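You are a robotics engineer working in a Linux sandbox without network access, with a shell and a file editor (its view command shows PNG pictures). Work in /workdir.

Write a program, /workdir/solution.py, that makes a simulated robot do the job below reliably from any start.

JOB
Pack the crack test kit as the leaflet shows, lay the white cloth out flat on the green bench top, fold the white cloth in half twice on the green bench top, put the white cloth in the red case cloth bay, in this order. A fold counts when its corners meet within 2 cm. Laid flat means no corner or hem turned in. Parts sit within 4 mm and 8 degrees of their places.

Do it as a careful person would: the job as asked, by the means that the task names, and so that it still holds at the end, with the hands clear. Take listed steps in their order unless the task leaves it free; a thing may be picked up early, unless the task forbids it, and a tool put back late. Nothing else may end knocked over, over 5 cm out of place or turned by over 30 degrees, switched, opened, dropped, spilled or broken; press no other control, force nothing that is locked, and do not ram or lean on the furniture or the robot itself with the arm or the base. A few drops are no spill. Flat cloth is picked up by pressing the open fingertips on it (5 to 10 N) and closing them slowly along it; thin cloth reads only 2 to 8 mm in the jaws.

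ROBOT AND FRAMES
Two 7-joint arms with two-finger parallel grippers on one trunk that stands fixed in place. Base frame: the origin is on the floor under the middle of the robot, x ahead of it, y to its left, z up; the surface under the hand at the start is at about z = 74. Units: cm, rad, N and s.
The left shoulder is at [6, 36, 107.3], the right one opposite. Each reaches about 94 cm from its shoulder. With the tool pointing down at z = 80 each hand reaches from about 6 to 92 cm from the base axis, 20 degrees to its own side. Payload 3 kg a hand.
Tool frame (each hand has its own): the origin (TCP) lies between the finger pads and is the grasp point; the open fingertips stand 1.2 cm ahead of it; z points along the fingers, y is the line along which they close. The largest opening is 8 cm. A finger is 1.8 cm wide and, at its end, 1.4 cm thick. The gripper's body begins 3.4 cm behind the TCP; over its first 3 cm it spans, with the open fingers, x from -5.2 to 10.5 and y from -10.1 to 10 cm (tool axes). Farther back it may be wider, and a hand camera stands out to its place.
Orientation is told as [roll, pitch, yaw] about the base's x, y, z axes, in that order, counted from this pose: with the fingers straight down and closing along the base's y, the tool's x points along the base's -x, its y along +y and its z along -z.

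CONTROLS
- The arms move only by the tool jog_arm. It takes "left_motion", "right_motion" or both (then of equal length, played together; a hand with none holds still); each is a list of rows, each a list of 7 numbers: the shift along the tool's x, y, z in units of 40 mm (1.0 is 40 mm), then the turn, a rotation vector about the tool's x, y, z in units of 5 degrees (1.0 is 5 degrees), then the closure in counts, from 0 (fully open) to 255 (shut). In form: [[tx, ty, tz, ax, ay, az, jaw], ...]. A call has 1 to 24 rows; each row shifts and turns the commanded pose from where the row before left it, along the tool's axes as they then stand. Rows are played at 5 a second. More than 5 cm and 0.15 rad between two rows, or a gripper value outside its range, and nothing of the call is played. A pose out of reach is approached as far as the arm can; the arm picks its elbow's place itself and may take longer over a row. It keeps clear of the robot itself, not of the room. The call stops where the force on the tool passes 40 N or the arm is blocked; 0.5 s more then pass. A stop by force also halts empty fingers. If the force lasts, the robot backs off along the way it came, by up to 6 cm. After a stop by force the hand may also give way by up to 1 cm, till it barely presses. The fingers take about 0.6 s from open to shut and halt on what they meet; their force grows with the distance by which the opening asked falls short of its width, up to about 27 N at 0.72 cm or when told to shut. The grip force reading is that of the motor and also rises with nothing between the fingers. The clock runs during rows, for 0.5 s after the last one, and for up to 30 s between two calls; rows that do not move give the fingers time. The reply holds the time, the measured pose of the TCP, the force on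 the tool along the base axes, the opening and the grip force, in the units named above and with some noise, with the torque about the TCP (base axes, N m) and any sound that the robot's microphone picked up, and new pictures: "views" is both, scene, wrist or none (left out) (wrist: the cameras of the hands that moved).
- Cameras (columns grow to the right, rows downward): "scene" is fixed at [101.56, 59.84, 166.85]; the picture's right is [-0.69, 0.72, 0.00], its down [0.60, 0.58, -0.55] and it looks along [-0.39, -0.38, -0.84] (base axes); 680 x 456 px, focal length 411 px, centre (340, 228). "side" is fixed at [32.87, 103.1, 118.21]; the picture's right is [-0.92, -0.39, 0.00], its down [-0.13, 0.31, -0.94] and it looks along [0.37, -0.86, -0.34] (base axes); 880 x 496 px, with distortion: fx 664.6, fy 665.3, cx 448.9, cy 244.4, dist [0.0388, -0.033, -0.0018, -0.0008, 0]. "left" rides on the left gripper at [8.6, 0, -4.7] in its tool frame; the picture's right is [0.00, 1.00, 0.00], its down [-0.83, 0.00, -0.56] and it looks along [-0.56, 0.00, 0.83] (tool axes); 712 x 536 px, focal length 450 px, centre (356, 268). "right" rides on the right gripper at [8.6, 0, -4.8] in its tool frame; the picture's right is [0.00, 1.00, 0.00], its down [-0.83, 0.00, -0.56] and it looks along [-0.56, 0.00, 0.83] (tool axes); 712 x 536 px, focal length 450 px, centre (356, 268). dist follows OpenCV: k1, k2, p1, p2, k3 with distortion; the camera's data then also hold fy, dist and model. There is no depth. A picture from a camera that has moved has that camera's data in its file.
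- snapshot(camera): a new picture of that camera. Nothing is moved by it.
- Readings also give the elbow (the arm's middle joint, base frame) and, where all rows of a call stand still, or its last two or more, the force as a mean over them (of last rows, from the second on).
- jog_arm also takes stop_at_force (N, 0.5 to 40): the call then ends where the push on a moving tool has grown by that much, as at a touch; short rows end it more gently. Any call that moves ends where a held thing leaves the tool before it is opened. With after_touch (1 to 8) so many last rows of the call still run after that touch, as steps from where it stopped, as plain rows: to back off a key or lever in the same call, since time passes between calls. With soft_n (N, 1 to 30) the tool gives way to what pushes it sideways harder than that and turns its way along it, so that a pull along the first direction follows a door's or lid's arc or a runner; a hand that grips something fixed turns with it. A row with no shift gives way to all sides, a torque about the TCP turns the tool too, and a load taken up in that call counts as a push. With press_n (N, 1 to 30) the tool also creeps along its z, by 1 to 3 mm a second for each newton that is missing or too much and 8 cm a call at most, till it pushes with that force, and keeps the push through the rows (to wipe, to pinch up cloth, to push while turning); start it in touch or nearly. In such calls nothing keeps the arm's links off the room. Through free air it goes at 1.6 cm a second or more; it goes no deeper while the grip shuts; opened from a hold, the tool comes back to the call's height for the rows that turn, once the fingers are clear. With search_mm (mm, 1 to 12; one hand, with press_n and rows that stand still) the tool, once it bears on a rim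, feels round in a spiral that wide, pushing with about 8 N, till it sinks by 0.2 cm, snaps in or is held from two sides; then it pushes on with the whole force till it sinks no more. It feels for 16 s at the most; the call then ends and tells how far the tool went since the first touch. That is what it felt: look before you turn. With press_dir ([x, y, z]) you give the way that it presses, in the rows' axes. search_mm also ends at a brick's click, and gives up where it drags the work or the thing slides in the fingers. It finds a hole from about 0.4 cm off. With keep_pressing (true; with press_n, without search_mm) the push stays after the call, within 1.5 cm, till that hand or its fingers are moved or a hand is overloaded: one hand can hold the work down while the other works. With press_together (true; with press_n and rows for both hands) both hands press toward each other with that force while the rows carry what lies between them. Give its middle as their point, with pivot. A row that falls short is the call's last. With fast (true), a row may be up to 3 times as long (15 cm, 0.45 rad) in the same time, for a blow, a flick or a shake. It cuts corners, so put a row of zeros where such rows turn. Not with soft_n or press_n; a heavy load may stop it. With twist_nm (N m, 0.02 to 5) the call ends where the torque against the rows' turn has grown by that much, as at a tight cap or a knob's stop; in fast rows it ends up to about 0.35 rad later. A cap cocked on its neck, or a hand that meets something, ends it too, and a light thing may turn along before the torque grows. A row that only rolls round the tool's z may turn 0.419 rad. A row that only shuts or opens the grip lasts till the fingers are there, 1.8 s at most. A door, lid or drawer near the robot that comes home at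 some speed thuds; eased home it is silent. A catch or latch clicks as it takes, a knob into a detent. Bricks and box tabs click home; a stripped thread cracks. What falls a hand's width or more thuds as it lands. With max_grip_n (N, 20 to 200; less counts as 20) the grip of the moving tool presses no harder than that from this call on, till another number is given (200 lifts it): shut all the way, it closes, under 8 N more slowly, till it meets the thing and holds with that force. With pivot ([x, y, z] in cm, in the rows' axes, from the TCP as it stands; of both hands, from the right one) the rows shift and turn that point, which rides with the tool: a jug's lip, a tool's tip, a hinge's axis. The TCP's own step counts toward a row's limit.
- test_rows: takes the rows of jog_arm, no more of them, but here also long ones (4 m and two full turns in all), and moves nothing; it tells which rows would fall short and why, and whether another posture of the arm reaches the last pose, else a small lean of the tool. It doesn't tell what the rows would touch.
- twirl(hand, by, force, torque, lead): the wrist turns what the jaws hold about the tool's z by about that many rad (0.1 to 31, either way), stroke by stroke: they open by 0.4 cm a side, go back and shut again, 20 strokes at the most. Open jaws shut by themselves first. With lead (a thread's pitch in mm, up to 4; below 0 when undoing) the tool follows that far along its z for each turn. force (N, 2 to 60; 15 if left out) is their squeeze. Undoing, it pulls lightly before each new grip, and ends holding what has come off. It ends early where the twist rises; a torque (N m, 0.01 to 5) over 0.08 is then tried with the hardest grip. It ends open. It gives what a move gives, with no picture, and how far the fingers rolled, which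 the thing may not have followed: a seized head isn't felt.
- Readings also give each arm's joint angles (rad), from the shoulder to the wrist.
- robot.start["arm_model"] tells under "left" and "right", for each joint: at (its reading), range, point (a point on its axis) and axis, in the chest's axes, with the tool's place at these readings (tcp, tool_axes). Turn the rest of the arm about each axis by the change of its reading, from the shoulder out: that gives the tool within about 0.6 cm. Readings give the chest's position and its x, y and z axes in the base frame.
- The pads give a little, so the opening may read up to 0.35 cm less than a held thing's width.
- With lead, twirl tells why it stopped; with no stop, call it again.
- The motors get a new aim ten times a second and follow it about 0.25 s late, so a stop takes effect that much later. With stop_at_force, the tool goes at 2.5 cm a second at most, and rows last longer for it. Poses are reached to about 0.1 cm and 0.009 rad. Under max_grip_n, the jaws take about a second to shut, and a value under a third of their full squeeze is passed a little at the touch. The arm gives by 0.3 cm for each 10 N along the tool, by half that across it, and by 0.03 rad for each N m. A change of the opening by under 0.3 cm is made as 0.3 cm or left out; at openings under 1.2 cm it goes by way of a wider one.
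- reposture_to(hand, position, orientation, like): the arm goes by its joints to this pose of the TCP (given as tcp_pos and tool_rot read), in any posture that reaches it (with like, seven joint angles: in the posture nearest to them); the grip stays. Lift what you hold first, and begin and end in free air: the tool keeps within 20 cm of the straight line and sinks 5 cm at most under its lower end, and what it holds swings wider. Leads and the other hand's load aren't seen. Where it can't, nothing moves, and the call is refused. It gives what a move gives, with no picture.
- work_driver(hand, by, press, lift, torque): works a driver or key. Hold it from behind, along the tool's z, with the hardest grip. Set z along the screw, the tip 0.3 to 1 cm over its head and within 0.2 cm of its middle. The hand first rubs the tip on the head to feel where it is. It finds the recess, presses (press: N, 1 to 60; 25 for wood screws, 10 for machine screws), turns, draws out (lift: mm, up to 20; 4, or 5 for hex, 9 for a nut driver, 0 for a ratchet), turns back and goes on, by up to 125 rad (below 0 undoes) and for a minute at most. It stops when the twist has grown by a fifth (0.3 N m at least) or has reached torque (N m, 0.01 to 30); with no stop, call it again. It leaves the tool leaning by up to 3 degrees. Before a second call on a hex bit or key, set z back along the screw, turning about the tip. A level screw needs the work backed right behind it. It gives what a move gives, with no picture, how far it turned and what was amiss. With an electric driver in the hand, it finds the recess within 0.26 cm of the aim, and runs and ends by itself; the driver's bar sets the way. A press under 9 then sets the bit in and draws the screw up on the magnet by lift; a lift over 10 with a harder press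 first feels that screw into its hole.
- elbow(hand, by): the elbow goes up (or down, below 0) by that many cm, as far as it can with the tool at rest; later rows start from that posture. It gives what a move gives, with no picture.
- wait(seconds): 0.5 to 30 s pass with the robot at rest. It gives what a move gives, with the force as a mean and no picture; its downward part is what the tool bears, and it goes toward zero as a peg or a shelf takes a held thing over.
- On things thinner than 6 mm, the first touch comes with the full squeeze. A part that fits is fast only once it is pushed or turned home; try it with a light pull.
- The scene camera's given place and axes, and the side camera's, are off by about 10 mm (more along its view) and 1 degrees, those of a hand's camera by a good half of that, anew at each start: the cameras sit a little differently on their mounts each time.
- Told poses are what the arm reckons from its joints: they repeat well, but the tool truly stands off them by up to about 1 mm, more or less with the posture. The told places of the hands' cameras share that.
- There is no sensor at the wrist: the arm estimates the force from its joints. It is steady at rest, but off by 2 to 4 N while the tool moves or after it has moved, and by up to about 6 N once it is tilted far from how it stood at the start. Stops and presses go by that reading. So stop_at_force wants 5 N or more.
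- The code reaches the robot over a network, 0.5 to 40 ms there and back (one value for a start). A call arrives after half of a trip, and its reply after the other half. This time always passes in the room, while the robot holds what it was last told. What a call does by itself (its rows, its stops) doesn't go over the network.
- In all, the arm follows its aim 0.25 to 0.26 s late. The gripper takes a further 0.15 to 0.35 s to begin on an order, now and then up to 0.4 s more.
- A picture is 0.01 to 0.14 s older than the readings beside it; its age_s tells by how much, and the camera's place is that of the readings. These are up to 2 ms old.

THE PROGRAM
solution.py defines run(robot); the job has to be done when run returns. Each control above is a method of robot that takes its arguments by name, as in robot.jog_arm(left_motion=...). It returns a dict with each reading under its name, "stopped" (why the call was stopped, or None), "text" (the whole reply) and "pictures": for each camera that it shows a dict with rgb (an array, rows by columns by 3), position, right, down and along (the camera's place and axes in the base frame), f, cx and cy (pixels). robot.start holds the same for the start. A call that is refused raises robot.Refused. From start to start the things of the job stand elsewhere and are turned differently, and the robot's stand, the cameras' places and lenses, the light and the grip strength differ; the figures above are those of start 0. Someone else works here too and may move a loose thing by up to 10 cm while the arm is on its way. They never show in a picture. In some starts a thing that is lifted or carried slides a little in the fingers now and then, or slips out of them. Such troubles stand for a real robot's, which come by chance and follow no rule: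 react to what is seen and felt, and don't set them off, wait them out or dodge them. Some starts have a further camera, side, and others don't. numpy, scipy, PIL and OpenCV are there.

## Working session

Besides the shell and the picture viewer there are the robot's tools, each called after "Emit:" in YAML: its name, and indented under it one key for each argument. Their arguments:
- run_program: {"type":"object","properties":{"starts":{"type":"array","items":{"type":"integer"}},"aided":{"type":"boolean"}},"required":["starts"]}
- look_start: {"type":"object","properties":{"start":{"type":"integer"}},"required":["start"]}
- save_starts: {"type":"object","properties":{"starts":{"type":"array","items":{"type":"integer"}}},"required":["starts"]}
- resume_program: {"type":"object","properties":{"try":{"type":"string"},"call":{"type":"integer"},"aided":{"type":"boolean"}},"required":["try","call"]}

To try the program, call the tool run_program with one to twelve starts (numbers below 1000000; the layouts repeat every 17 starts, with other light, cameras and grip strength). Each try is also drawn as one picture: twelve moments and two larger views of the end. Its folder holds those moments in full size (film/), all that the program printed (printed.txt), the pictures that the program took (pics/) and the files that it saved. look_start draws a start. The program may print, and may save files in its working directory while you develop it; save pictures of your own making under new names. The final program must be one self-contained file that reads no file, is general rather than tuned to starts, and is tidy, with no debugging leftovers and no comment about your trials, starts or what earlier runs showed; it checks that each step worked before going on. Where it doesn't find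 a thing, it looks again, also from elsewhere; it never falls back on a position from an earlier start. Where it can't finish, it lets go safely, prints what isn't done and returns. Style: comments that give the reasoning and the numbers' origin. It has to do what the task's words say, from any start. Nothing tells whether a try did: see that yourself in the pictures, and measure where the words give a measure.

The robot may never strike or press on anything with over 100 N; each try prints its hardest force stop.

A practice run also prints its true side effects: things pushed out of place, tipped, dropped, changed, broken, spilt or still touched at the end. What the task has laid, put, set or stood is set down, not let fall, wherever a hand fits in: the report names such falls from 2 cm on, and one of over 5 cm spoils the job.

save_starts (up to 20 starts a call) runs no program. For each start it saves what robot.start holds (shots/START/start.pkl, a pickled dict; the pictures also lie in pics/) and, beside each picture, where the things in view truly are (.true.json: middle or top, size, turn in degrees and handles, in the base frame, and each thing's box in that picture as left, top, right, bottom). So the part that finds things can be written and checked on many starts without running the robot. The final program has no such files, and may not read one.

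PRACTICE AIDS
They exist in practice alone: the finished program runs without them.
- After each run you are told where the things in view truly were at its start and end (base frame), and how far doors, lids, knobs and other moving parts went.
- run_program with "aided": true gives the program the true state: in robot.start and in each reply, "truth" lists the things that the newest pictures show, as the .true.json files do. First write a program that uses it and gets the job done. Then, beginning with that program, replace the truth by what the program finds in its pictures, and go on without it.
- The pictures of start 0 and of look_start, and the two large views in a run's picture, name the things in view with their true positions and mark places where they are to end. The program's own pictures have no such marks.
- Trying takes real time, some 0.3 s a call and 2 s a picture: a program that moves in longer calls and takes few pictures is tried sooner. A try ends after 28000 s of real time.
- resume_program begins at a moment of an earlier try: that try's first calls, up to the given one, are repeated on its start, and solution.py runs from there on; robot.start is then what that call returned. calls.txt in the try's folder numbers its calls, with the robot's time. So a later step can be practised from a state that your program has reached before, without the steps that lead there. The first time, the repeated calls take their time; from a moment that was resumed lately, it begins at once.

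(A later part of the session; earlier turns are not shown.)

View /workdir/view/a.png

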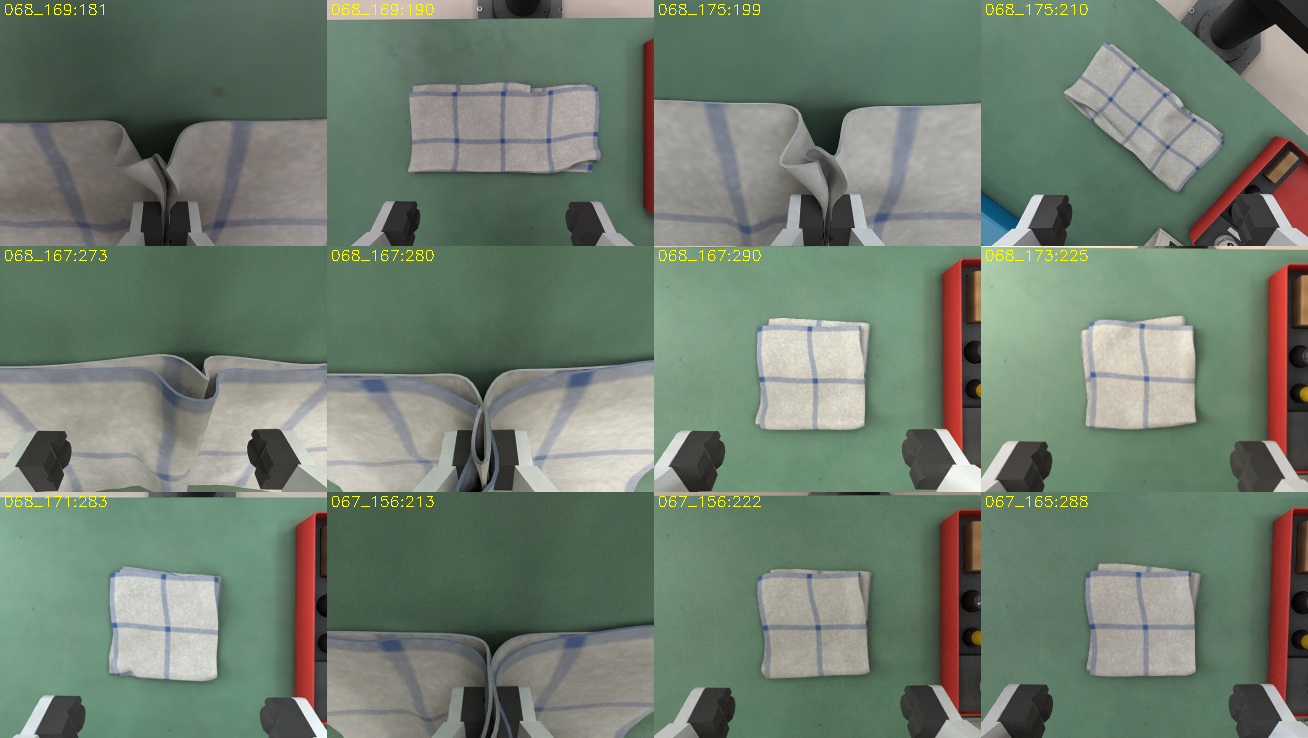

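```bash
cd /workdir; wc -l dev/m*.py; cat dev/m8_cloth.py
```

```text
   174 dev/m1_motion.py
   112 dev/m2_room.py
   169 dev/m3_vision.py
   348 dev/m4_things.py
   157 dev/m5_place.py
   338 dev/m6_pack.py
   127 dev/m7_sheet.py
   573 dev/m8_cloth.py
    45 dev/m9_main.py
  2043 total


# ---------------------------------------------------------------- handling the cloth

class Mishap(Exception):
    """The cloth has got away, or an arm was stopped while it held it."""


TOUCH_Z = BENCH_Z + FINGERTIP + 0.3
HOVER_Z = 88.0
# Hands that work less than 20 cm apart are splayed so far, for the wrists to clear each other.
SPLAY = 0.2
# Where the right hand's camera looks for the cloth, from the case's middle.
CLOTH_VIEWS = [(4, -58), (4, -80), (4, -36), (22, -58)]


def see_cloth(w, hand="right", near=None, distance=50):
    """Looks where the cloth should be, then from other headings and places till all of it is seen."""
    low, high = (w.near_edge + 0.4, w.case.middle[1] - 98.5), (w.near_edge + 60.5, w.case.middle[1] + 10)
    views, places = [], [w.case.xy(offset) for offset in CLOTH_VIEWS]
    xy = places.pop(0) if near is None else near
    for yaw in (0.0, 0.7, -0.7, 0.0, 0.7, -0.7):
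        views.append(w.look_at(hand, xy, distance, yaw))
        sheet = Sheet(views, low, high, BENCH_Z + 0.3, [w.case.footprint] + w.leaflet[:1])
        if sheet.whole:
            return sheet
        hand, distance, xy = "right", 50, sheet.middle if sheet.found or not places else places.pop(0)
    raise Unfinished("the cloth is not to be seen")


def leaned(pose, toward):
    """The pose with the fingers swung toward a level vector, by its length in rad."""
    axes = Rotation.from_rotvec(np.cross(at(toward, 0), UP)).as_matrix() @ pose.axes
    roll, pitch, yaw = Rotation.from_matrix(axes @ TOOL_DOWN).as_euler("xyz")
    return pose.but(yaw=pose.yaw + wrap(yaw - pose.yaw), tilt=-pitch, roll=roll)


def within_reach(hand, pose):
    """The pose with the fingers swung outward where the arm is too short, and inward where it is too close."""
    outward = unit(pose.p[:2] - SHOULDER[hand][:2])
    options = [leaned(pose, outward * lean) for lean in sorted(np.arange(-0.7, 0.46, 0.05), key=abs)]
    return options[np.argmax(np.minimum(Postures(hand, options).elbow_spare, 0.5))]


def level_reach(hand, pose):
    """The same by tilting as far as that will do, so that both fingertips stay equally high."""
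    options = [pose.but(tilt=pose.tilt + tilt) for tilt in np.arange(0, 0.46, 0.05)]
    return within_reach(hand, options[np.argmax(np.minimum(Postures(hand, options).elbow_spare, 0.7))])


def facing(middle, z, span, angle=0.0, lean=0.0, splay=0.0, turns=(0.0, 0.0), reach=within_reach):
    """Both hands shut, span apart and facing each other, the fingers closing along the heading angle.
    They lean toward that heading, are splayed so that the wrists stand apart, and turned each by its own."""
    poses = {}
    for hand, side, turn in zip(HANDS, (1, -1), turns):
        pose = Pose(at(middle + side * span / 2 * left_of(heading(angle)), z), angle - side * math.pi / 2 + turn, splay, gap=0.0)
        poses[hand] = reach(hand, leaned(pose, lean * heading(angle)))
    return poses


def opened(poses, gap):
    return {hand: pose.but(gap=gap) for hand, pose in poses.items()}


def shifted(poses, by):
    return {hand: pose.moved(np.array(by)) for hand, pose in poses.items()}


def paths(stations):
    return {hand: [poses[hand] for poses in stations] for hand in stations[0]}


def carry(w, stations, step, **options):
    """Takes the hands that hold the cloth through these poses."""
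    stopped = w.arms.play(paths(stations), step=step, **options)
    if (stopped and "stop_at_force" not in options) or min(map(w.arms.width, stations[0])) < 0.05:
        raise Mishap(stopped)
    return stopped


def close_up(w, view, xy, z=BENCH_Z + 0.2):
    """The cloth within 7 cm of xy."""
    return Sheet([view], np.maximum(xy - 7, (w.near_edge + 0.3, -999)), xy + 7, z)


def hover(w, sheet, poses):
    """Brings the hands over these poses. Returns what each sees of the cloth under it, or None where
    one was stopped or the cloth has been moved since it was seen."""
    for hand in HANDS:
        if hand not in poses or w.arms.twist(hand) > 1.0:
            w.park(hand)
    for hand in reversed(HANDS):
        if hand in poses and w.travel(hand, poses[hand].at_height(HOVER_Z)):
            return None
    seen, spots = {}, sheet.inner_spots(1.0)
    for hand, pose in poses.items():
        view, near = w.look(hand), spots[np.linalg.norm(spots - pose.p[:2], axis=1) < 18]
        if view.read(view.project(np.c_[near, np.full(len(near), BENCH_Z + 0.3)]), "bench").sum() > 12:
            return None
        seen[hand] = close_up(w, view, pose.p[:2])
    return seen


def press(w, poses, force):
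    """Sets the fingertips on the cloth. The push takes about 2 s to build up; before that the pads slide."""
    arms = w.arms
    if arms.play({hand: [pose.moved(UP * 2.4)] for hand, pose in poses.items()}):
        return False
    arms.play({hand: [pose.moved(UP * 0.6)] for hand, pose in poses.items()}, step=0.7)
    return not arms.play({hand: [arms.aim[hand]] * 13 for hand in poses}, press_n=force)


def withdraw(w, hands):
    w.arms.play({hand: [w.arms.aim[hand].at_height(max(w.arms.aim[hand].p[2], HOVER_Z))] for hand in hands})


def slide(w, sheet, hand, pose, *stages):
    """Slides the cloth under the fingertips; each stage is a shift and a turn from where it lay.
    It grips itself better than the bench, so its layers keep together."""
    if hover(w, sheet, {hand: pose}) and press(w, {hand: pose}, 6):
        start = w.arms.aim[hand]
        w.arms.move(hand, *(start.but(p=start.p + at(shift, 0), yaw=start.yaw + turn) for shift, turn in stages), step=1.0, turn=0.1, press_n=6)
    withdraw(w, [hand])


def unpinch(w, poses, shifts=None):
    """Sets pinched cloth down and opens the fingers while they press on it, which draws the pleat flat."""
    arms, shifts = w.arms, shifts or dict.fromkeys(poses, np.zeros(3))
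    arms.play({hand: [pose.moved(UP * 0.2).but(gap=0.0)] for hand, pose in poses.items()}, step=0.7)
    rows, shares = {}, np.clip(np.arange(-7, 16) / 12, 0, 1)
    for hand, pose in poses.items():
        start, width = arms.aim[hand], arms.width(hand)
        # The fingers begin about one row after the arm, so they are told one row earlier.
        rows[hand] = [start.moved(way * shifts[hand]).but(gap=share and width + share * (pose.gap - width)) for way, share in zip(shares, shares[1:])]
    arms.play(rows, step=9.0, press_n=7)
    withdraw(w, poses)


def pinch(w, poses, force):
    """Pinches up the cloth, with one hand or both. Returns the hands that missed it; if any did, it is left lying."""
    arms = w.arms
    if not press(w, poses, force):
        withdraw(w, poses)
        return list(poses)
    for _ in range(3):
        # A pleat that buckles between the pads reads as a thing that left them, which ends the call.
        gaps = list(np.arange(max(arms.aim[hand].gap for hand in poses) - 0.5, 1.7, -(0.6 if min(pose.gap for pose in poses.values()) > 7 else 1.0))) + [0.0, 0.0]
        stopped = arms.play({hand: [arms.aim[hand].but(gap=min(gap, arms.aim[hand].gap)) for gap in gaps] for hand in poses}, press_n=force)
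        if not stopped or "40 N" in stopped:
            break
        for hand in poses:
            arms.aim[hand] = arms.aim[hand].but(gap=arms.width(hand))
    arms.play({hand: [arms.aim[hand].at_height(TOUCH_Z + 2.3).but(gap=0.0)] for hand in poses}, step=1.0)
    missed = [hand for hand in poses if arms.width(hand) < 0.08]
    if missed:
        unpinch(w, poses)
    return missed


def drop_over_bench(w):
    """After a mishap: what still hangs in a hand is brought over the bench and laid down drawn out."""
    arms, middle = w.arms, np.array([w.near_edge + 12, w.case.middle[1] - 50])
    holding = [hand for hand in HANDS if arms.width(hand) > 0.05 and arms.aim[hand].gap == 0]
    for hand in HANDS:
        if hand not in holding:
            arms.set_gap(hand, 8.0)
            w.park(hand)
    if len(holding) == 2:
        span = np.linalg.norm(arms.aim["left"].p - arms.aim["right"].p)
        stations = [facing(middle, 114, span), facing(middle + [22, 0], TOUCH_Z + 2, span)]
    else:
        stations = [{hand: within_reach(hand, arms.aim[hand].but(p=at(xy, z), tilt=0.0, roll=0.0)) for hand in holding}
                    for xy, z in ((arms.aim[holding[0]].p, 114), (middle, 120), (middle + [22, 8], TOUCH_Z + 2))] if holding else []
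    if holding:
        arms.play(paths(stations), step=2.0)
        arms.play({hand: [arms.aim[hand].but(gap=8.0)] for hand in holding})
        withdraw(w, holding)


# ---------------------------------------------------------------- laying it flat

# Rumpled cloth buckles between fingers 3 cm apart, which fit on a narrow strip; flat cloth needs 5 cm.
NARROW, WIDE = 3.0, 5.0


def corner_pinch(corner, partner, diagonal, gap):
    """The pinch on a corner, facing the other corner. It closes along the diagonal or along the side hem;
    a corner that will not buckle one way does so the other. The outer pad stands on the very corner."""
    shared, side = sorted(corner.legs, key=lambda leg: -leg @ (partner.xy - corner.xy))
    inward = unit(side + shared) if diagonal else side
    across = left_of(inward) * np.sign(left_of(inward) @ shared)
    depth = (1.3 if diagonal else 0.9) + gap / 2 + 0.4 * (gap - NARROW)
    return Pose(at(corner.xy + depth * inward + (0 if diagonal else 1.1) * across, TOUCH_Z), bearing_of(across), gap=gap)


def usable(w, hand, poses, spare, room):
    postures = Postures(hand, poses)
    return (postures.spare > spare) & (postures.clearance(w.obstacles()) > room)


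def slid(xy, centre, shift, turn):
    return centre + shift + (xy - centre) @ turn_z(turn)[:2, :2].T


def is_open(sheet):
    """Whether the cloth is spread out, but for pleats and turned tips."""
    return sheet.area > 0.85 * CLOTH_SIDE ** 2


def far_corners(sheet):
    """Of an open cloth, left and right. One whose tip is turned in counts from its crease."""
    near_left, near_right, far_right, far_left = sheet.quad(0.0)[0]
    pair = []
    for xy, ends in ((far_left, (far_right, near_left)), (far_right, (far_left, near_right))):
        legs, blunt = tuple(unit(end - xy) for end in ends), np.linalg.norm(sheet.outline - xy, axis=1).min()
        pair.append(Corner(xy + max(blunt - 0.6, 0) * unit(sum(legs)), legs, 0.0))
    return pair


def plan_pinches(w, sheet, pair, styles):
    """The least slide of the cloth after which the hands can pinch this pair of corners, left and right.
    Returns (cost, shift, turn, the pinches as the cloth now lies), or None."""
    line = bearing_of(pair[0].xy - pair[1].xy) - math.pi / 2
    pinches = {hand: corner_pinch(corner, partner, *styles[hand]) for hand, corner, partner in zip(HANDS, pair, pair[::-1])}
    spots, moves = sheet.inner_spots(0.3)[::5], []
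    # Rumpled cloth is stiff enough to be turned by the fingertips; open cloth would wrinkle.
    for turn in [0.0] if is_open(sheet) else np.arange(-4, 5) * 0.35:
        # Hands on a line more than 0.9 rad from the shoulders' line would cross the arms.
        if abs(wrap(line + turn)) < 0.9:
            shifts = lattice(np.arange(-30, 31, 2.0), np.arange(-36, 45, 2.0))
            places = slid(spots, sheet.middle, shifts[:, None], turn)
            on_bench = (places[..., 0] > w.near_edge) & (places[..., 0] < w.near_edge + 61) & (places[..., 1] > w.case.middle[1] - 99)
            places = np.concatenate([places, np.full(places.shape[:2] + (1,), BENCH_Z)], -1)
            free = np.min([column.distance(places).min(1) for column in [w.case.footprint] + w.leaflet[:1]], axis=0) > 2
            moves += [(np.linalg.norm(shift) + 30 * abs(turn), shift, turn) for shift, fine in zip(shifts, free & (on_bench.mean(1) > 0.9))
                      if fine or not (turn or shift.any())]
    moves.sort(key=lambda move: move[0])
    for first in range(0, len(moves), 200):
        some = moves[first:first + 200]
        # A slide aims well inside the limits, since it is not exact.
        slack, fine = np.array([1.5 * (cost > 0) for cost, _, _ in some]), True
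        for hand, side in zip(HANDS, (1, -1)):
            pose = pinches[hand]
            poses = [pose.but(p=at(slid(pose.p[:2], sheet.middle, shift, turn), TOUCH_Z), yaw=wrap(pose.yaw + turn + side * math.pi / 2) - side * math.pi / 2)
                     for _, shift, turn in some]
            fine &= usable(w, hand, poses, 0.5 + slack, 0.5 + slack * 0.5) & (np.array([q.p[0] for q in poses]) > w.near_edge + 3 + slack)
        if fine.any():
            return (*some[fine.argmax()], pinches)
    return None


def plan_lift(w, sheet, shunned, styles):
    """Chooses two corners that seem to share a hem; those near the shunned spots have been tried in vain.
    They are to lie on the cloth's far side: taken from the near side, their tips would end turned over."""
    corners, pairs = far_corners(sheet) if is_open(sheet) else sheet.corners()[:6], []
    for a in corners:
        for b in corners:
            line = b.xy - a.xy
            astray = sum(1 - max(leg @ unit(line) * way for leg in corner.legs) for corner, way in ((a, 1), (b, -1)))
            if 14 < np.linalg.norm(line) < CLOTH_SIDE + 1.5 and (a.xy - sheet.middle) @ left_of(line) > 0:
                vain = sum(np.linalg.norm(corner.xy - xy) < 3 for corner in (a, b) for xy in shunned)
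                pairs.append((a.doubt + b.doubt + 2 * astray + 0.3 * vain, (a, b)))
    best = None
    for doubt, pair in sorted(pairs, key=lambda option: option[0]):
        if best and doubt > best[0]:
            break
        plan = plan_pinches(w, sheet, pair, styles)
        if plan and (not best or doubt + 0.02 * plan[0] < best[0]):
            best = (doubt + 0.02 * plan[0], *plan[1:])
    if not best:
        raise Unfinished("no two corners of the cloth can be got at")
    return best[1:]


def slide_whole(w, sheet, shift, turn):
    """Slides the cloth by a spot on its leading side, so that it is pulled rather than pushed."""
    spots = sheet.inner_spots(2.0)
    lead = sheet.middle + 10 * unit(shift) / (1 + 5 * abs(turn))
    spots, options = spots[np.argsort(np.linalg.norm(spots - lead, axis=1))[:60]], []
    for hand in HANDS:
        starts = [Pose(at(xy, TOUCH_Z), yaw, gap=7.0) for xy in spots for yaw in np.arange(-1.8, 1.81, 0.3)]
        ends = [q.but(p=at(slid(q.p[:2], sheet.middle, shift, turn), TOUCH_Z), yaw=q.yaw + turn) for q in starts]
        tips = np.array([[q.p[:2] + side * 4.2 * left_of(heading(q.yaw)) for side in (-1, 1)] for q in starts])
        fine = (sheet.read(sheet.depth, tips).min(1) > 1.5) & usable(w, hand, starts, 0.5, 0.5) & usable(w, hand, ends, 0.5, 0.5)
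        options += [(np.linalg.norm(a.p[:2] - lead) + 2 * (hand == "left"), hand, a, b)
                    for a, b, ok in zip(starts, ends, fine) if ok and b.p[0] > w.near_edge + 6]
< truncated lines 298-306 >
...where that edge is close to the robot), or as near
    to that as the arms reach with fingers almost upright."""
    for x in np.arange(max(34, 64 - w.near_edge), 24, -1.5):
        options = []
        for y in w.case.middle[1] + np.arange(-43, -56, -1.0):
            stations = paths([facing(np.array([w.near_edge + ahead, y]), TOUCH_Z, span, turns=turns, reach=level_reach)
                              for ahead, span in ((22, 35), (x - 3, 35), (x + 4, 38))])
            room = min(Postures("left", stations["left"]).clearance(w.obstacles()).min(), 1.4)
            options.append((room, y, max(poses[-1].tilt for poses in stations.values())))
        _, y, tilt = max(options)
        if tilt < 0.26:
            break
    return x, y


def spread(w, styles):
    """Hangs the cloth by the two corners in front of the bench, draws the hem taut, and wipes the cloth
    over the bench's edge. A hem that touched down on the top first would stay tucked under."""
    turns = [side * styles[hand][0] * math.pi / 4 for hand, side in zip(HANDS, (1, -1))]
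    arms, edge, (end, y) = w.arms, w.near_edge, laying_place(w, turns)
    left, right = (arms.aim[hand].p[:2] for hand in HANDS)
    apart = np.linalg.norm(left - right)
    # What is left of the hem between the hands: a diagonal pinch takes up more of it than one along the side hem.
    taut = CLOTH_SIDE - sum(gap + 0.55 if diagonal else 1.1 for diagonal, gap in styles.values())
    span = np.clip(apart, taut - 3.3, taut - 0.3)

    def held(x, z, span, **options):
        return facing(np.array([edge + x, y]), z, span, turns=turns, **options)

    half_way = ((left + right) / 2 + [edge + 14, y]) / 2
    carry(w, [facing(half_way, 100, (span + apart) / 2, (bearing_of(left - right) - math.pi / 2) / 3, turns=turns),
              held(14, 114, span), held(-3.2, 114, span)], 3.0)
    for _ in range(2):
        if span < taut:
            carry(w, [held(-3.2, 114, taut + 3.2)], 0.4, stop_at_force=6)
            span = arms.aim["left"].p[1] - arms.aim["right"].p[1]
    span -= 0.7
    outward, down = dict(zip(HANDS, map(heading, turns))), held(end, TOUCH_Z, span, reach=lambda hand, pose: pose)

    def landing(ahead, out, height, lean):
        return {hand: level_reach(hand, leaned(pose.moved(at([ahead, 0] + out * outward[hand], height)), lean * outward[hand]))
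                for hand, pose in down.items()}

    # The tips that stick out under the fingers roll under if they touch while hanging straight, so they are swung
    # outward. The way in is shallow, since slack left by a steep one would stay as a pleat along the hem.
    shorter = max(gap for _, gap in styles.values()) - NARROW
    carry(w, [held(x, z - shorter, span) for x, z in ((-3.2, 114), (-3.2, 105), (11.5, 103), (0.62 * end, 75.2 + 0.44 * end))]
          + [landing(-5, 0, 2.6, 0.45)], 2.0)
    carry(w, [landing(0, 0, 1.5, 0.45)], 1.0)
    carry(w, [landing(0, -0.2, 0.4, 0.0)], 0.8)
    unpinch(w, {hand: pose.but(gap=styles[hand][1] + 0.6) for hand, pose in landing(0, -0.2, 0, 0).items()},
            {hand: at((styles[hand][1] / 2 + 2) * outward[hand], 0) for hand in HANDS})
    return np.array([edge + end - 13, y])


def smooth(w, sheet):
    """Strokes the cloth out over each far corner while the other hand holds its middle down. That draws out
    pleats, and then the finger slips on the taut cloth."""
    corners, angle = sheet.quad(0.0)
    for hand, side, corner in zip(HANDS, (1, -1), corners[[3, 2]]):
        out, other = unit(corner - corners.mean(0)), OTHER[hand]
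        ends = [level_reach(hand, Pose(at(corner + 0.5 * out, TOUCH_Z), angle - side * turn, gap=0.0)) for turn in np.arange(0.8, -0.9, -0.4)]
        postures = Postures(hand, ends)
        end = ends[np.argmax(np.minimum(postures.clearance(w.obstacles()), 2.0) + np.minimum(postures.spare, 0.0))]
        poses = {hand: end.moved(at(-10 * out, 0)),
                 other: Pose(at(corners.mean(0) - 4 * out, TOUCH_Z), angle + side * math.pi / 2, gap=0.0)}
        if hover(w, sheet, poses) and press(w, poses, 5):
            w.arms.play({hand: [w.arms.aim[hand].moved(at(10 * out, 0))], other: [w.arms.aim[other]]}, step=0.7, press_n=5)
        withdraw(w, HANDS)


def is_flat(sheet):
    """The hems are a little wavy and the corners round; a tip that is turned in blunts its corner by 1.3 cm or more."""
    short, _, blunt = sheet.misfit(0.0, CLOTH_SIDE, CLOTH_SIDE)
    return sheet.area > 0.965 * CLOTH_SIDE ** 2 and short < 1.2 and blunt < 1.05


def overhangs(w, sheet):
    return (sheet.outline[:, 0] < w.near_edge + 0.9).sum() * CELL > 4


def lay_flat(w):
    """Returns the cloth as seen lying flat."""
    near, shunned, styles, spreads, strokes = None, [], {"left": (True, NARROW), "right": (False, NARROW)}, 0, 0
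    for _ in range(20):
        sheet = see_cloth(w, near=near)
        near = sheet.middle
        note_cloth("seen")
        if spreads and overhangs(w, sheet) and not shunned and sheet.outline[:, 0].max() < w.near_edge + CLOTH_SIDE + 6:
            shift, turn = np.array([max(w.near_edge + CLOTH_SIDE + 3 - sheet.outline[:, 0].max(), 3.0), 0.0]), 0.0
        elif is_flat(sheet):
            return sheet
        elif is_open(sheet) and strokes < 2 * spreads:
            smooth(w, sheet)
            strokes += 1
            continue
        else:
            shift, turn, pinches = plan_lift(w, sheet, shunned, styles)
        if turn or shift.any():
            slide_whole(w, sheet, shift, turn)
            near = near + shift
            continue
        pinches = {hand: pose.but(yaw=wrap(pose.yaw + side * math.pi / 2) - side * math.pi / 2) for (hand, pose), side in zip(pinches.items(), (1, -1))}
        if hover(w, sheet, pinches):
            missed = pinch(w, pinches, 12 if any(gap == WIDE for _, gap in styles.values()) else 7)
            for hand in missed:
                diagonal, gap = styles[hand]
                shunned.append(pinches[hand].p[:2])
                styles[hand] = (diagonal != (gap == WIDE), WIDE)
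            if not missed:
                near, shunned, styles, spreads = spread(w, styles), [], dict.fromkeys(HANDS, (True, WIDE)), spreads + 1
    raise Unfinished("the cloth does not lie flat")


# ---------------------------------------------------------------- folding

@dataclass(frozen=True)
class Fold:
    """How a middle line is pinched: how far inside its ends, the opening, the push, and the hands' splay."""
    inside: tuple
    gap: float
    force: float
    splay: float
    ridge: float = 0.0


def blue_hems(flat):
    """How blue the near, right, far and left hems are."""
    corners = flat.quad(0.0)[0]
    return [flat.read(flat.blue, np.linspace(a, b, 40)[4:-4] + STRIPE / 2 * left_of(unit(b - a))).mean() for a, b in zip(corners, np.roll(corners, -1, 0))]


def push_up_ridge(w, poses, by):
    """Closes the pressing fingers a little and lifts them off; the ridge between them stays."""
    arms = w.arms
    if press(w, poses, 17):
        arms.play({hand: [arms.aim[hand].but(gap=pose.gap - by * share) for share in (0.25, 0.5, 0.75, 1, 1)] for hand, pose in poses.items()}, press_n=17)
    arms.play({hand: [pose.moved(UP * 2.4).but(gap=arms.aim[hand].gap)] for hand, pose in poses.items()}, step=1.0)
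    arms.play({hand: [pose.moved(UP * 2.4)] for hand, pose in poses.items()})
    peek(w, "ridge", HANDS)


def pinch_middle_line(w, sheet, angle, fold, errors):
    """Pinches both ends of the cloth's middle line. Returns whether both hands hold it."""
    (near_left, near_right, far_right, far_left), angle = sheet.quad(angle)
    ahead, left = heading(angle), left_of(heading(angle))
    spots = {"left": (near_left + far_left) / 2 - fold.inside[0] * left, "right": (near_right + far_right) / 2 + fold.inside[1] * left}
    poses = {hand: level_reach(hand, Pose(at(spots[hand], TOUCH_Z), angle - side * math.pi / 2, fold.splay, gap=fold.gap))
             for hand, side in zip(HANDS, (1, -1))}
    seen = hover(w, sheet, poses)
    if not seen:
        return False
    for hand, side, error in zip(HANDS, (1, -1), errors):
        poses[hand] = poses[hand].moved(at((seen[hand].stripe(spots[hand] - 0.4 * side * left, ahead) + error) * ahead, 0))
    note_cloth("before"); note("aims", *(pose.p for pose in poses.values()))
    if fold.ridge:
        push_up_ridge(w, poses, fold.ridge)
    missed = pinch(w, poses, fold.force)
    peek(w, "pinched", HANDS); note("widths", *map(w.arms.width, HANDS))
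    return not missed


def lay_doubled(w, fold, y):
    """The cloth is lifted by its middle line, so that the halves hang with their corners together, and wiped
    over the bench's edge. Returns it as seen then, with the new crease on the far side."""
    arms, edge = w.arms, w.near_edge
    left, right = (arms.aim[hand].p[:2] for hand in HANDS)
    span, end, depth = np.linalg.norm(left - right), min(28.0, 70.0 - edge), (fold.gap - WIDE) / 7
    # Fingers that point back let the cloth trail without a kink, and keep the wrists off the shoulders.
    middle = [(3.8, 77.5, -0.4), (10, 77.2, -0.4), (18, 76.9, -0.4)]
    way = [facing(np.array([edge + x, y]), z + depth, span, 0.0, lean, fold.splay)
           for x, z, lean in [(-1.7, 95, -0.4), (-1.7, 83, -0.4)] + middle + [(end, 76.9, -0.4), (end + 3, 77.2, -0.4), (end + 5, 79.4, -0.4)]]
    carry(w, [facing((left + right) / 2, 95, span, bearing_of(left - right) - math.pi / 2, 0.0, fold.splay), way[0]], 2.0)
    peek(w, "hanging")
    carry(w, way[1:6], 1.5)
    # The pinched ridge is let go and pushed over by the rear fingers.
    arms.play(paths([opened(poses, 2.6) for poses in (way[5], way[5], way[6], way[7])]), step=0.8)
    withdraw(w, HANDS)
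    return see_cloth(w, near=np.array([edge + end - 7, y]), distance=34 + span / 4)


def check_fold(sheet, width):
    """Refuses a cloth that is plainly not the rectangle it should be: its layers have come apart or doubled up."""
    if max(sheet.misfit(0.0, CLOTH_SIDE / 2, width)) > 3.5:
        raise Mishap("the cloth has come out of its fold")
    return sheet


def fold_to_strip(w, sheet):
    near, right, far, left = blue_hems(sheet)
    gap, ridge, shift = VAR["first"]
    fold = Fold((9.2, 4.6) if left > right else (4.6, 9.2), gap, 15, 0.0, ridge)
    errors = math.copysign(1, far - near) * (np.array([0.3, 0.45]) if left > right else np.array([0.45, 0.3])) - shift
    for _ in range(4):
        if pinch_middle_line(w, sheet, 0.0, fold, errors):
            return check_fold(lay_doubled(w, fold, w.case.middle[1] - 45), CLOTH_SIDE)
        sheet = see_cloth(w, near=sheet.middle)
        if not is_flat(sheet):
            raise Mishap("the cloth no longer lies flat")
    raise Mishap("the first fold was not pinched")


def folding_place(w):
    """Where the strip's middle is to lie: well out from the shoulders, as an arm cannot gauge its push
    closer in than 43 cm, and as far left as case and leaflet leave room for the left arm."""
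    def room(middle):
        poses = [facing(np.array([x, middle[1]]), TOUCH_Z, CLOTH_SIDE / 2 - 3, 0.0, lean, SPLAY)["left"].but(gap=8.0)
                 for x, lean in ((middle[0], 0.0), (w.near_edge + 15, -0.4), (min(w.near_edge + 33, 75), -0.4))]
        return min(Postures("left", poses).clearance(w.obstacles()).min(), 2.5)

    return max((np.array([max(w.near_edge + 22.5, 56.0), w.case.middle[1] - y]) for y in range(38, 50)), key=room)


def fold_to_square(w, sheet):
    """The strip is turned to point away from the robot, its blue end near, and folded as before."""
    _, right, _, left = blue_hems(sheet)
    place, angle = folding_place(w), math.copysign(math.pi / 2, right - left)
    # The first crease then lies on the side where the blue end was.
    fold, errors = (Fold((1.7, 1.9), 7.95, 11, SPLAY, VAR["ridge"]), VAR["aim"]) if left > right else \
                   (Fold((1.9, 1.7), 7.95, 11, SPLAY, VAR["ridge"]), VAR["aim"][::-1])
    for _ in range(7):
        corners, angle = sheet.quad(angle)
        middle = corners.mean(0)
        if abs(angle) > 0.2 or np.linalg.norm(middle - place) > 3:
            slide(w, sheet, "right", Pose(at(middle, TOUCH_Z), angle + math.pi / 2), (place - middle, -angle))
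            middle, angle = place, 0.0
        elif pinch_middle_line(w, sheet, angle, fold, errors):
            return lay_doubled(w, fold, place[1])
        sheet = see_cloth(w, near=middle, distance=44)
    raise Mishap("the second fold was not pinched")


# ---------------------------------------------------------------- into the bay

def see_in_bay(w):
    views = [w.look_at("left", w.case.xy(Case.BAY), 36, yaw) for yaw in (0.0, -0.8)]
    return Sheet(views, w.case.middle - [21, 24], w.case.middle + [7.5, 21], Case.FLOOR + 0.7)


def put_in_bay(w, sheet):
    """Hanging from one point the square would fall into pleats. So it is turned with its second crease
    toward the case, taken by that crease and drawn low over the case's right wall."""
    arms, case = w.arms, w.case
    way = [(-7.5, -28, 78), (-7.2, -20, 85), (-6.6, -9, 85), (-6.0, -2, 81.5), (-5.2, 5, 79), (-4.5, 11.6, 77.3)]
    before, ahead, angle = case.xy((-8.0, -38)), case.yaw + math.pi / 2, 0.0
    for gap, inside, force in VAR["bay"]:
        corners, angle = sheet.quad(angle)
        middle = corners.mean(0)
        if np.linalg.norm(middle - before) > 3 or abs(angle - ahead) > 0.15:
            slide(w, sheet, "right", Pose(at(middle, TOUCH_Z + 0.3), angle), (before - middle, ahead - angle))
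            sheet, angle = see_cloth(w, "left", before, 36), ahead
            note_cloth("turned")
            corners, angle = sheet.quad(angle)
        # One finger stands on the bench as a wall; the other rolls the crease against it.
        crease = (corners[2] + corners[3]) / 2
        grasp = {"left": Pose(at(crease + (gap / 2 - inside) * heading(angle), TOUCH_Z + 0.3), angle - math.pi / 2, roll=-VAR["roll"], gap=gap)}
        if hover(w, sheet, grasp) and not pinch(w, grasp, force):
            peek(w, "bay pinch", ["left"]); note("width", arms.width("left"), gap, force)
            if arms.width("left") > 0.3:
                break
            unpinch(w, grasp)
        sheet = see_cloth(w, "left", before, 36)
    else:
        raise Mishap("the crease was not pinched")
    carry(w, [{"left": Pose(at(case.xy((x, y)), z), case.yaw, gap=0.0)} for x, y, z in way], 1.2)
    peek(w, "bay landed", ["left"])
    arms.set_gap("left", 2.6)
    withdraw(w, ["left"])
    bay = case.xy(Case.BAY)
    for _ in range(3):
        sheet = see_in_bay(w)
        if not sheet.found:
            break
        if (np.abs((sheet.outline - bay) @ turn_z(case.yaw)[:2, :2]) < np.add(Case.BAY_HALF, 0.8)).all():
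            return sheet
        note_cloth("dropped")
        corners, angle = sheet.quad(ahead)
        slide(w, sheet, "left", Pose(at(corners.mean(0), TOUCH_Z + 0.6), angle - math.pi / 2), (bay - corners.mean(0), ahead - angle))
    raise Unfinished("the cloth does not lie within the bay")
```

```bash
cd /workdir; cat dev/m9_main.py; cat dev/t1.py; cat dev/t_log.py; cat tools/build.sh; cat tools/ed.py
```

```text
# ---------------------------------------------------------------- the job

def stow_cloth(w):
    """After a mishap the cloth is spread and folded anew."""
    for _ in range(3):
        try:
            w.doing = 1
            flat = lay_flat(w)
            w.doing = 2
            square = fold_to_square(w, fold_to_strip(w, flat))
            w.doing = 3
            return put_in_bay(w, square)
        except Mishap as mishap:
            reason = mishap
            drop_over_bench(w)
    raise Unfinished(reason)


def let_go_safely(w):
    """A part that is still held is lowered till it stands, the cloth is laid on the bench."""
    arms = w.arms
    for hand in HANDS:
        if arms.aim[hand].gap == 0 and arms.width(hand) > 1.5:
            arms.move(hand, arms.aim[hand].at_height(TOUCH_Z), step=0.5, stop_at_force=6)
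            let_go(w, hand, arms.width(hand) + ROOM)
    if w.doing > 0:
        drop_over_bench(w)


STEPS = ["packing the kit", "laying the cloth flat", "folding it twice", "putting it in the bay"]


def run(robot):
    w = Workplace(robot)
    try:
        w.survey()
        pack(w)
        stow_cloth(w)
    except (Unfinished, robot.Refused) as reason:
        print(f"Not done: {', '.join(STEPS[w.doing:])} ({reason}).")
        let_go_safely(w)
    for hand in HANDS:
        w.park(hand)

trace('calibrate', 'search_part', 'plan_transfer', 'find_in_fingers+', 'take', 'lower_into', 'transfer', 'is_there', 'find_again', 'Case.fitted', 'plan_lift', 'pinch', 'is_flat', 'Sheet.misfit', 'laying_place', 'slide+',
      'pinch_middle_line', 'blue_hems', 'folding_place', 'Sheet.edge', 'Sheet.stripe', 'turn_brush+', 'rub', 'is_perched', 'drop_over_bench')
VAR = {}
def note(*a): LOG.note(*a)
def corners_now():
    t = LOG.T.get('white cloth') or {}; return t, np.array(t.get('own_corners', np.zeros((4, 3))))
def cl(tag, line=True):
    t, c = corners_now()
    d = lambda i, j: np.linalg.norm(c[i, :2] - c[j, :2])
    m = {'flat': t.get('lies_open'), 'seen': t.get('lies_open'), 'strip': '%.1f/%.1f' % (d(0, 3), d(1, 2))}.get(tag, '%.1f' % max(d(i, j) for i in range(4) for j in range(4)))
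    LOG.note('CLOTH', tag, m, c.tolist(), t.get('lies_open'), t.get('top_z'))
    if line: LOG.line += ' %s %s' % (tag, m)
def note_cloth(tag): cl(tag, False)
def peek(w, tag, hands=('right',)):
    for h in hands: LOG.snapshot(camera=h)
    cl(tag, False)
def choose(robot):
    import random, os, re
    m = re.search(r'start(\d+)', os.getcwd())
    n = int(m[1]) if m else int(robot.start['pictures']['left']['rgb'].astype(np.int64).sum())
    S, W, Q = (5.0, 0, 0), (5.9, 0, 0.45), (7.95, 1.8, 0.4)
    table = [(S, (-0.3, 0.0), 2.2, 0, 0.11, 0, 'torch'), (W, (-0.3, 0.0), 2.2, 0, 0.11, 1, None), (Q, (-0.3, 0.0), 1.8, 0, 0.18, 0, None),
             (S, (-0.3, 0.0), 1.8, 1, 0.18, 1, 'white can'), (S, (-0.3, 0.25), 2.2, 0, 0.11, 0, 'magnifier'), (W, (-0.3, 0.25), 1.8, 0, 0.11, 1, None),
             (S, (-0.65, -0.1), 2.2, 0, 0.18, 0, None), (W, (-0.65, -0.1), 1.8, 0, 0.18, 1, None), (Q, (-0.65, 0.15), 2.2, 0, 0.11, 0, None),
             (W, (-0.3, 0.0), 2.2, 1, 0.11, 1, None), (S, (-0.3, 0.25), 2.2, 1, 0.18, 0, None), (S, (-0.65, 0.15), 1.8, 0, 0.18, 1, None)]
    first, aim, ridge, soft, roll, deep, what = table[(n - 167) % 12]
    VAR.update({'first': first, 'aim': aim, 'ridge': ridge, 'soft': soft, 'roll': roll, 'spill': what,
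                'bay': [(4.2, 3.4, 10), (5.4, 4.6, 10), (5.4, 4.6, 16), (5.4, 4.6, 16)][deep:]})
    LOG.note('VAR', VAR, os.getcwd()); LOG.line = 'f%.1f aim%s r%.1f soft%d roll%.2f deep%d' % (first[0], aim, ridge, soft, roll, deep)
real_rows, real_pml = Arms._rows, pinch_middle_line
def soft_rows(s, hand, steps):
    return [r[:6] + [min(r[6], VAR.get('closure', 255))] for r in real_rows(s, hand, steps)]
Arms._rows = soft_rows
def pinch_middle_line(w, sheet, angle, fold, errors):
    if fold.splay and VAR['soft']: VAR['closure'] = 255 * (1 - 0.5 / 8)
    return real_pml(w, sheet, angle, fold, errors)
def spill(w, what):
    kind = next(k for k in KINDS if k.name == what.rstrip('2')); part, spot = w.parts[kind.name], free_spot(w, kind)
    _, grasp, put = plan_transfer(w, 'left', part, spot)
    if take(w, 'left', part, grasp):
        put = put.but(gap=0.0, yaw=-0.6, tilt=0.0); w.travel('left', put.moved(UP * 7), without=kind.name, margin=7)
        q = {'brush': put.but(roll=1.0).at_height(85), 'brush2': put.but(roll=-1.15).at_height(88), 'magnifier': put.but(roll=1.1).at_height(85)}.get(what, put.but(tilt=0.55).moved(UP * 0.7))
        w.arms.move('left', q.at_height(max(q.p[2], w.arms.aim['left'].p[2])), q); w.arms.set_gap('left', 8.0); w.arms.move('left', q.moved(UP * 12), q.but(roll=0.0, tilt=0.0).moved(UP * 12))
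        w.arms.aim['left'] = w.arms.aim['left'].but(gap=8.0); w.parts[kind.name] = spot; find_again(w, kind)
        LOG.note('SPILT', short(w.parts[kind.name])); mark(' spilt%.1f' % w.parts[kind.name].axes[2, 2])
real_pack_part = pack_part
def pack_part(w, kind):
    if VAR['spill'] and VAR['spill'].rstrip('2') == kind.name:
        what, VAR['spill'] = VAR['spill'], None; spill(w, what)
    real_pack_part(w, kind)
def after(name, f):
    g = globals()[name]
    def h(*a, **k):
        try: r = g(*a, **k)
        except (Mishap, Unfinished) as e: LOG.note('RAISED', name, e); LOG.line += ' !' + name; raise
        f(r, *a); return r
    globals()[name] = h
def mark(t): LOG.line += t
after('pack', lambda r, w: (LOG.note('mounts', w.cameras['left'].mount, w.cameras['right'].mount), mark(' packed %d' % LOG.t)))
after('spread', lambda *a: mark(' S')); after('smooth', lambda *a: mark('m'))
after('lay_flat', lambda *a: cl('flat'))
after('fold_to_strip', lambda s, *a: (cl('strip'), s.misfit(0, 18.5, 37)))
after('fold_to_square', lambda s, *a: (VAR.pop('closure', 0), cl('square'), s.misfit(0, 18.5, 18.5)))
after('put_in_bay', lambda s, *a: (cl('bay'), s.misfit(1.57, 18.5, 18.5)))
real_run = run
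@logged
def run(robot):
    LOG.cap = 640; choose(robot); real_run(robot); mark(' t%d' % LOG.t)


import pickle, traceback
class Logged:
    """dev only: logs every call; truth goes to the log and is hidden from the program"""
    def __init__(s, robot):
        s._r = robot; s.start = robot.start; s.Refused = robot.Refused; s.log = []; s.notes = []; s.T = {}; s.t = 0; s.cap = 1e9; s.line = ''; s.add('start', {}, robot.start)
    def add(s, name, k, r):
        e = {a: b for a, b in r.items() if a != 'pictures'}
        e['pictures'] = {c: {a: b for a, b in p.items() if a != 'rgb'} for c, p in (r.get('pictures') or {}).items()}
        s.log.append((name, k, e)); s.t = r.get('t', s.t)
        for t in r.get('truth') or []: s.T[t['name']] = t
        if r.get('stopped'): s.note('STOP', r['stopped'][:200])
    def note(s, *a):
        with np.printoptions(precision=2, suppress=True, linewidth=200):
            s.notes.append('[%d %.0fs] ' % (len(s.log) - 1, s.t) + ' '.join('%.2f' % v if isinstance(v, float) else str(v) for v in a))
    def __getattr__(s, name):
        def f(**k):
            if s.t > s.cap: raise RuntimeError('cap')
            r = getattr(s._r, name)(**k); s.add(name, k, r); return r
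        return f
    def save(s):
        pickle.dump(s.log, open('log.pkl', 'wb')); open('notes.txt', 'w').write('\n'.join(s.notes) + '\n')

LOG = None
def short(v):
    if isinstance(v, Part): return '%s%s%s' % (v.kind.name, np.round(v.foot, 2).tolist(), ('y%.2f' % v.yaw if v.kind.half_length else '') + ('' if v.axes[2, 2] > .999 else ' up%s' % np.round(v.axes[:, 2], 2).tolist()))
    if isinstance(v, Pose): return 'P%s y%.2f t%.2f r%.2f g%.1f' % (np.round(v.p, 1).tolist(), v.yaw, v.tilt, v.roll, v.gap)
    if isinstance(v, Case): return 'case%s %.3f' % (np.round(v.middle, 2).tolist(), v.yaw)
    if isinstance(v, Kind): return v.name
    if isinstance(v, (float, np.floating)): return '%.2f' % v
    if isinstance(v, np.ndarray): return str(np.round(v, 2).tolist()) if v.size <= 12 else 'arr'
    if isinstance(v, (tuple, list)): return '(' + ' '.join(short(a) for a in v[:6]) + ')'
    if isinstance(v, dict): return '{' + ' '.join('%s:%s' % (a, short(b)) for a, b in v.items()) + '}'
    if isinstance(v, (str, bool, int, np.bool_, np.integer)) or v is None: return str(v)
    return getattr(v, 'brief', '-')

def traced(f, name, args=False):
    def g(*a, **k):
        r = f(*a, **k); LOG.note(name, short([x for x in a if short(x) != '-']) if args else '', '->', short(r)); return r
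    return g

def trace(*names):
    for n in names:
        args = n.endswith('+'); n = n.rstrip('+')
        if '.' in n:
            c, m = n.split('.'); setattr(globals()[c], m, traced(getattr(globals()[c], m), n, args))
        else: globals()[n] = traced(globals()[n], n, args)

def logged(go):
    def run(robot):
        global LOG
        LOG = Logged(robot)
        try: go(LOG)
        except Exception: LOG.note(traceback.format_exc()); LOG.line += ' ' + traceback.format_exc().strip().split('\n')[-1][:90]
        finally: LOG.save(); print(LOG.line)
    return run
#!/bin/bash
cd /workdir; cat dev/m[0-9]*_*.py dev/t_log.py ${1:-dev/t1.py} > solution.py; python -m pyflakes solution.py 2>/dev/null | head; python -c "import solution"
def sub(f,a,b,n=1):
    f=f if '/' in f else __import__('glob').glob('/workdir/dev/%s*.py'%f)[0]
    s=open(f).read(); assert s.count(a)>=1,(f,a); open(f,'w').write(s.replace(a,b) if n==0 else s.replace(a,b,n))
def between(f,a,b,new):
    f=f if '/' in f else __import__('glob').glob('/workdir/dev/%s*.py'%f)[0]
    s=open(f).read(); i=s.index(a); j=s.index(b,i) if b else len(s); open(f,'w').write(s[:i]+new+s[j:])
```

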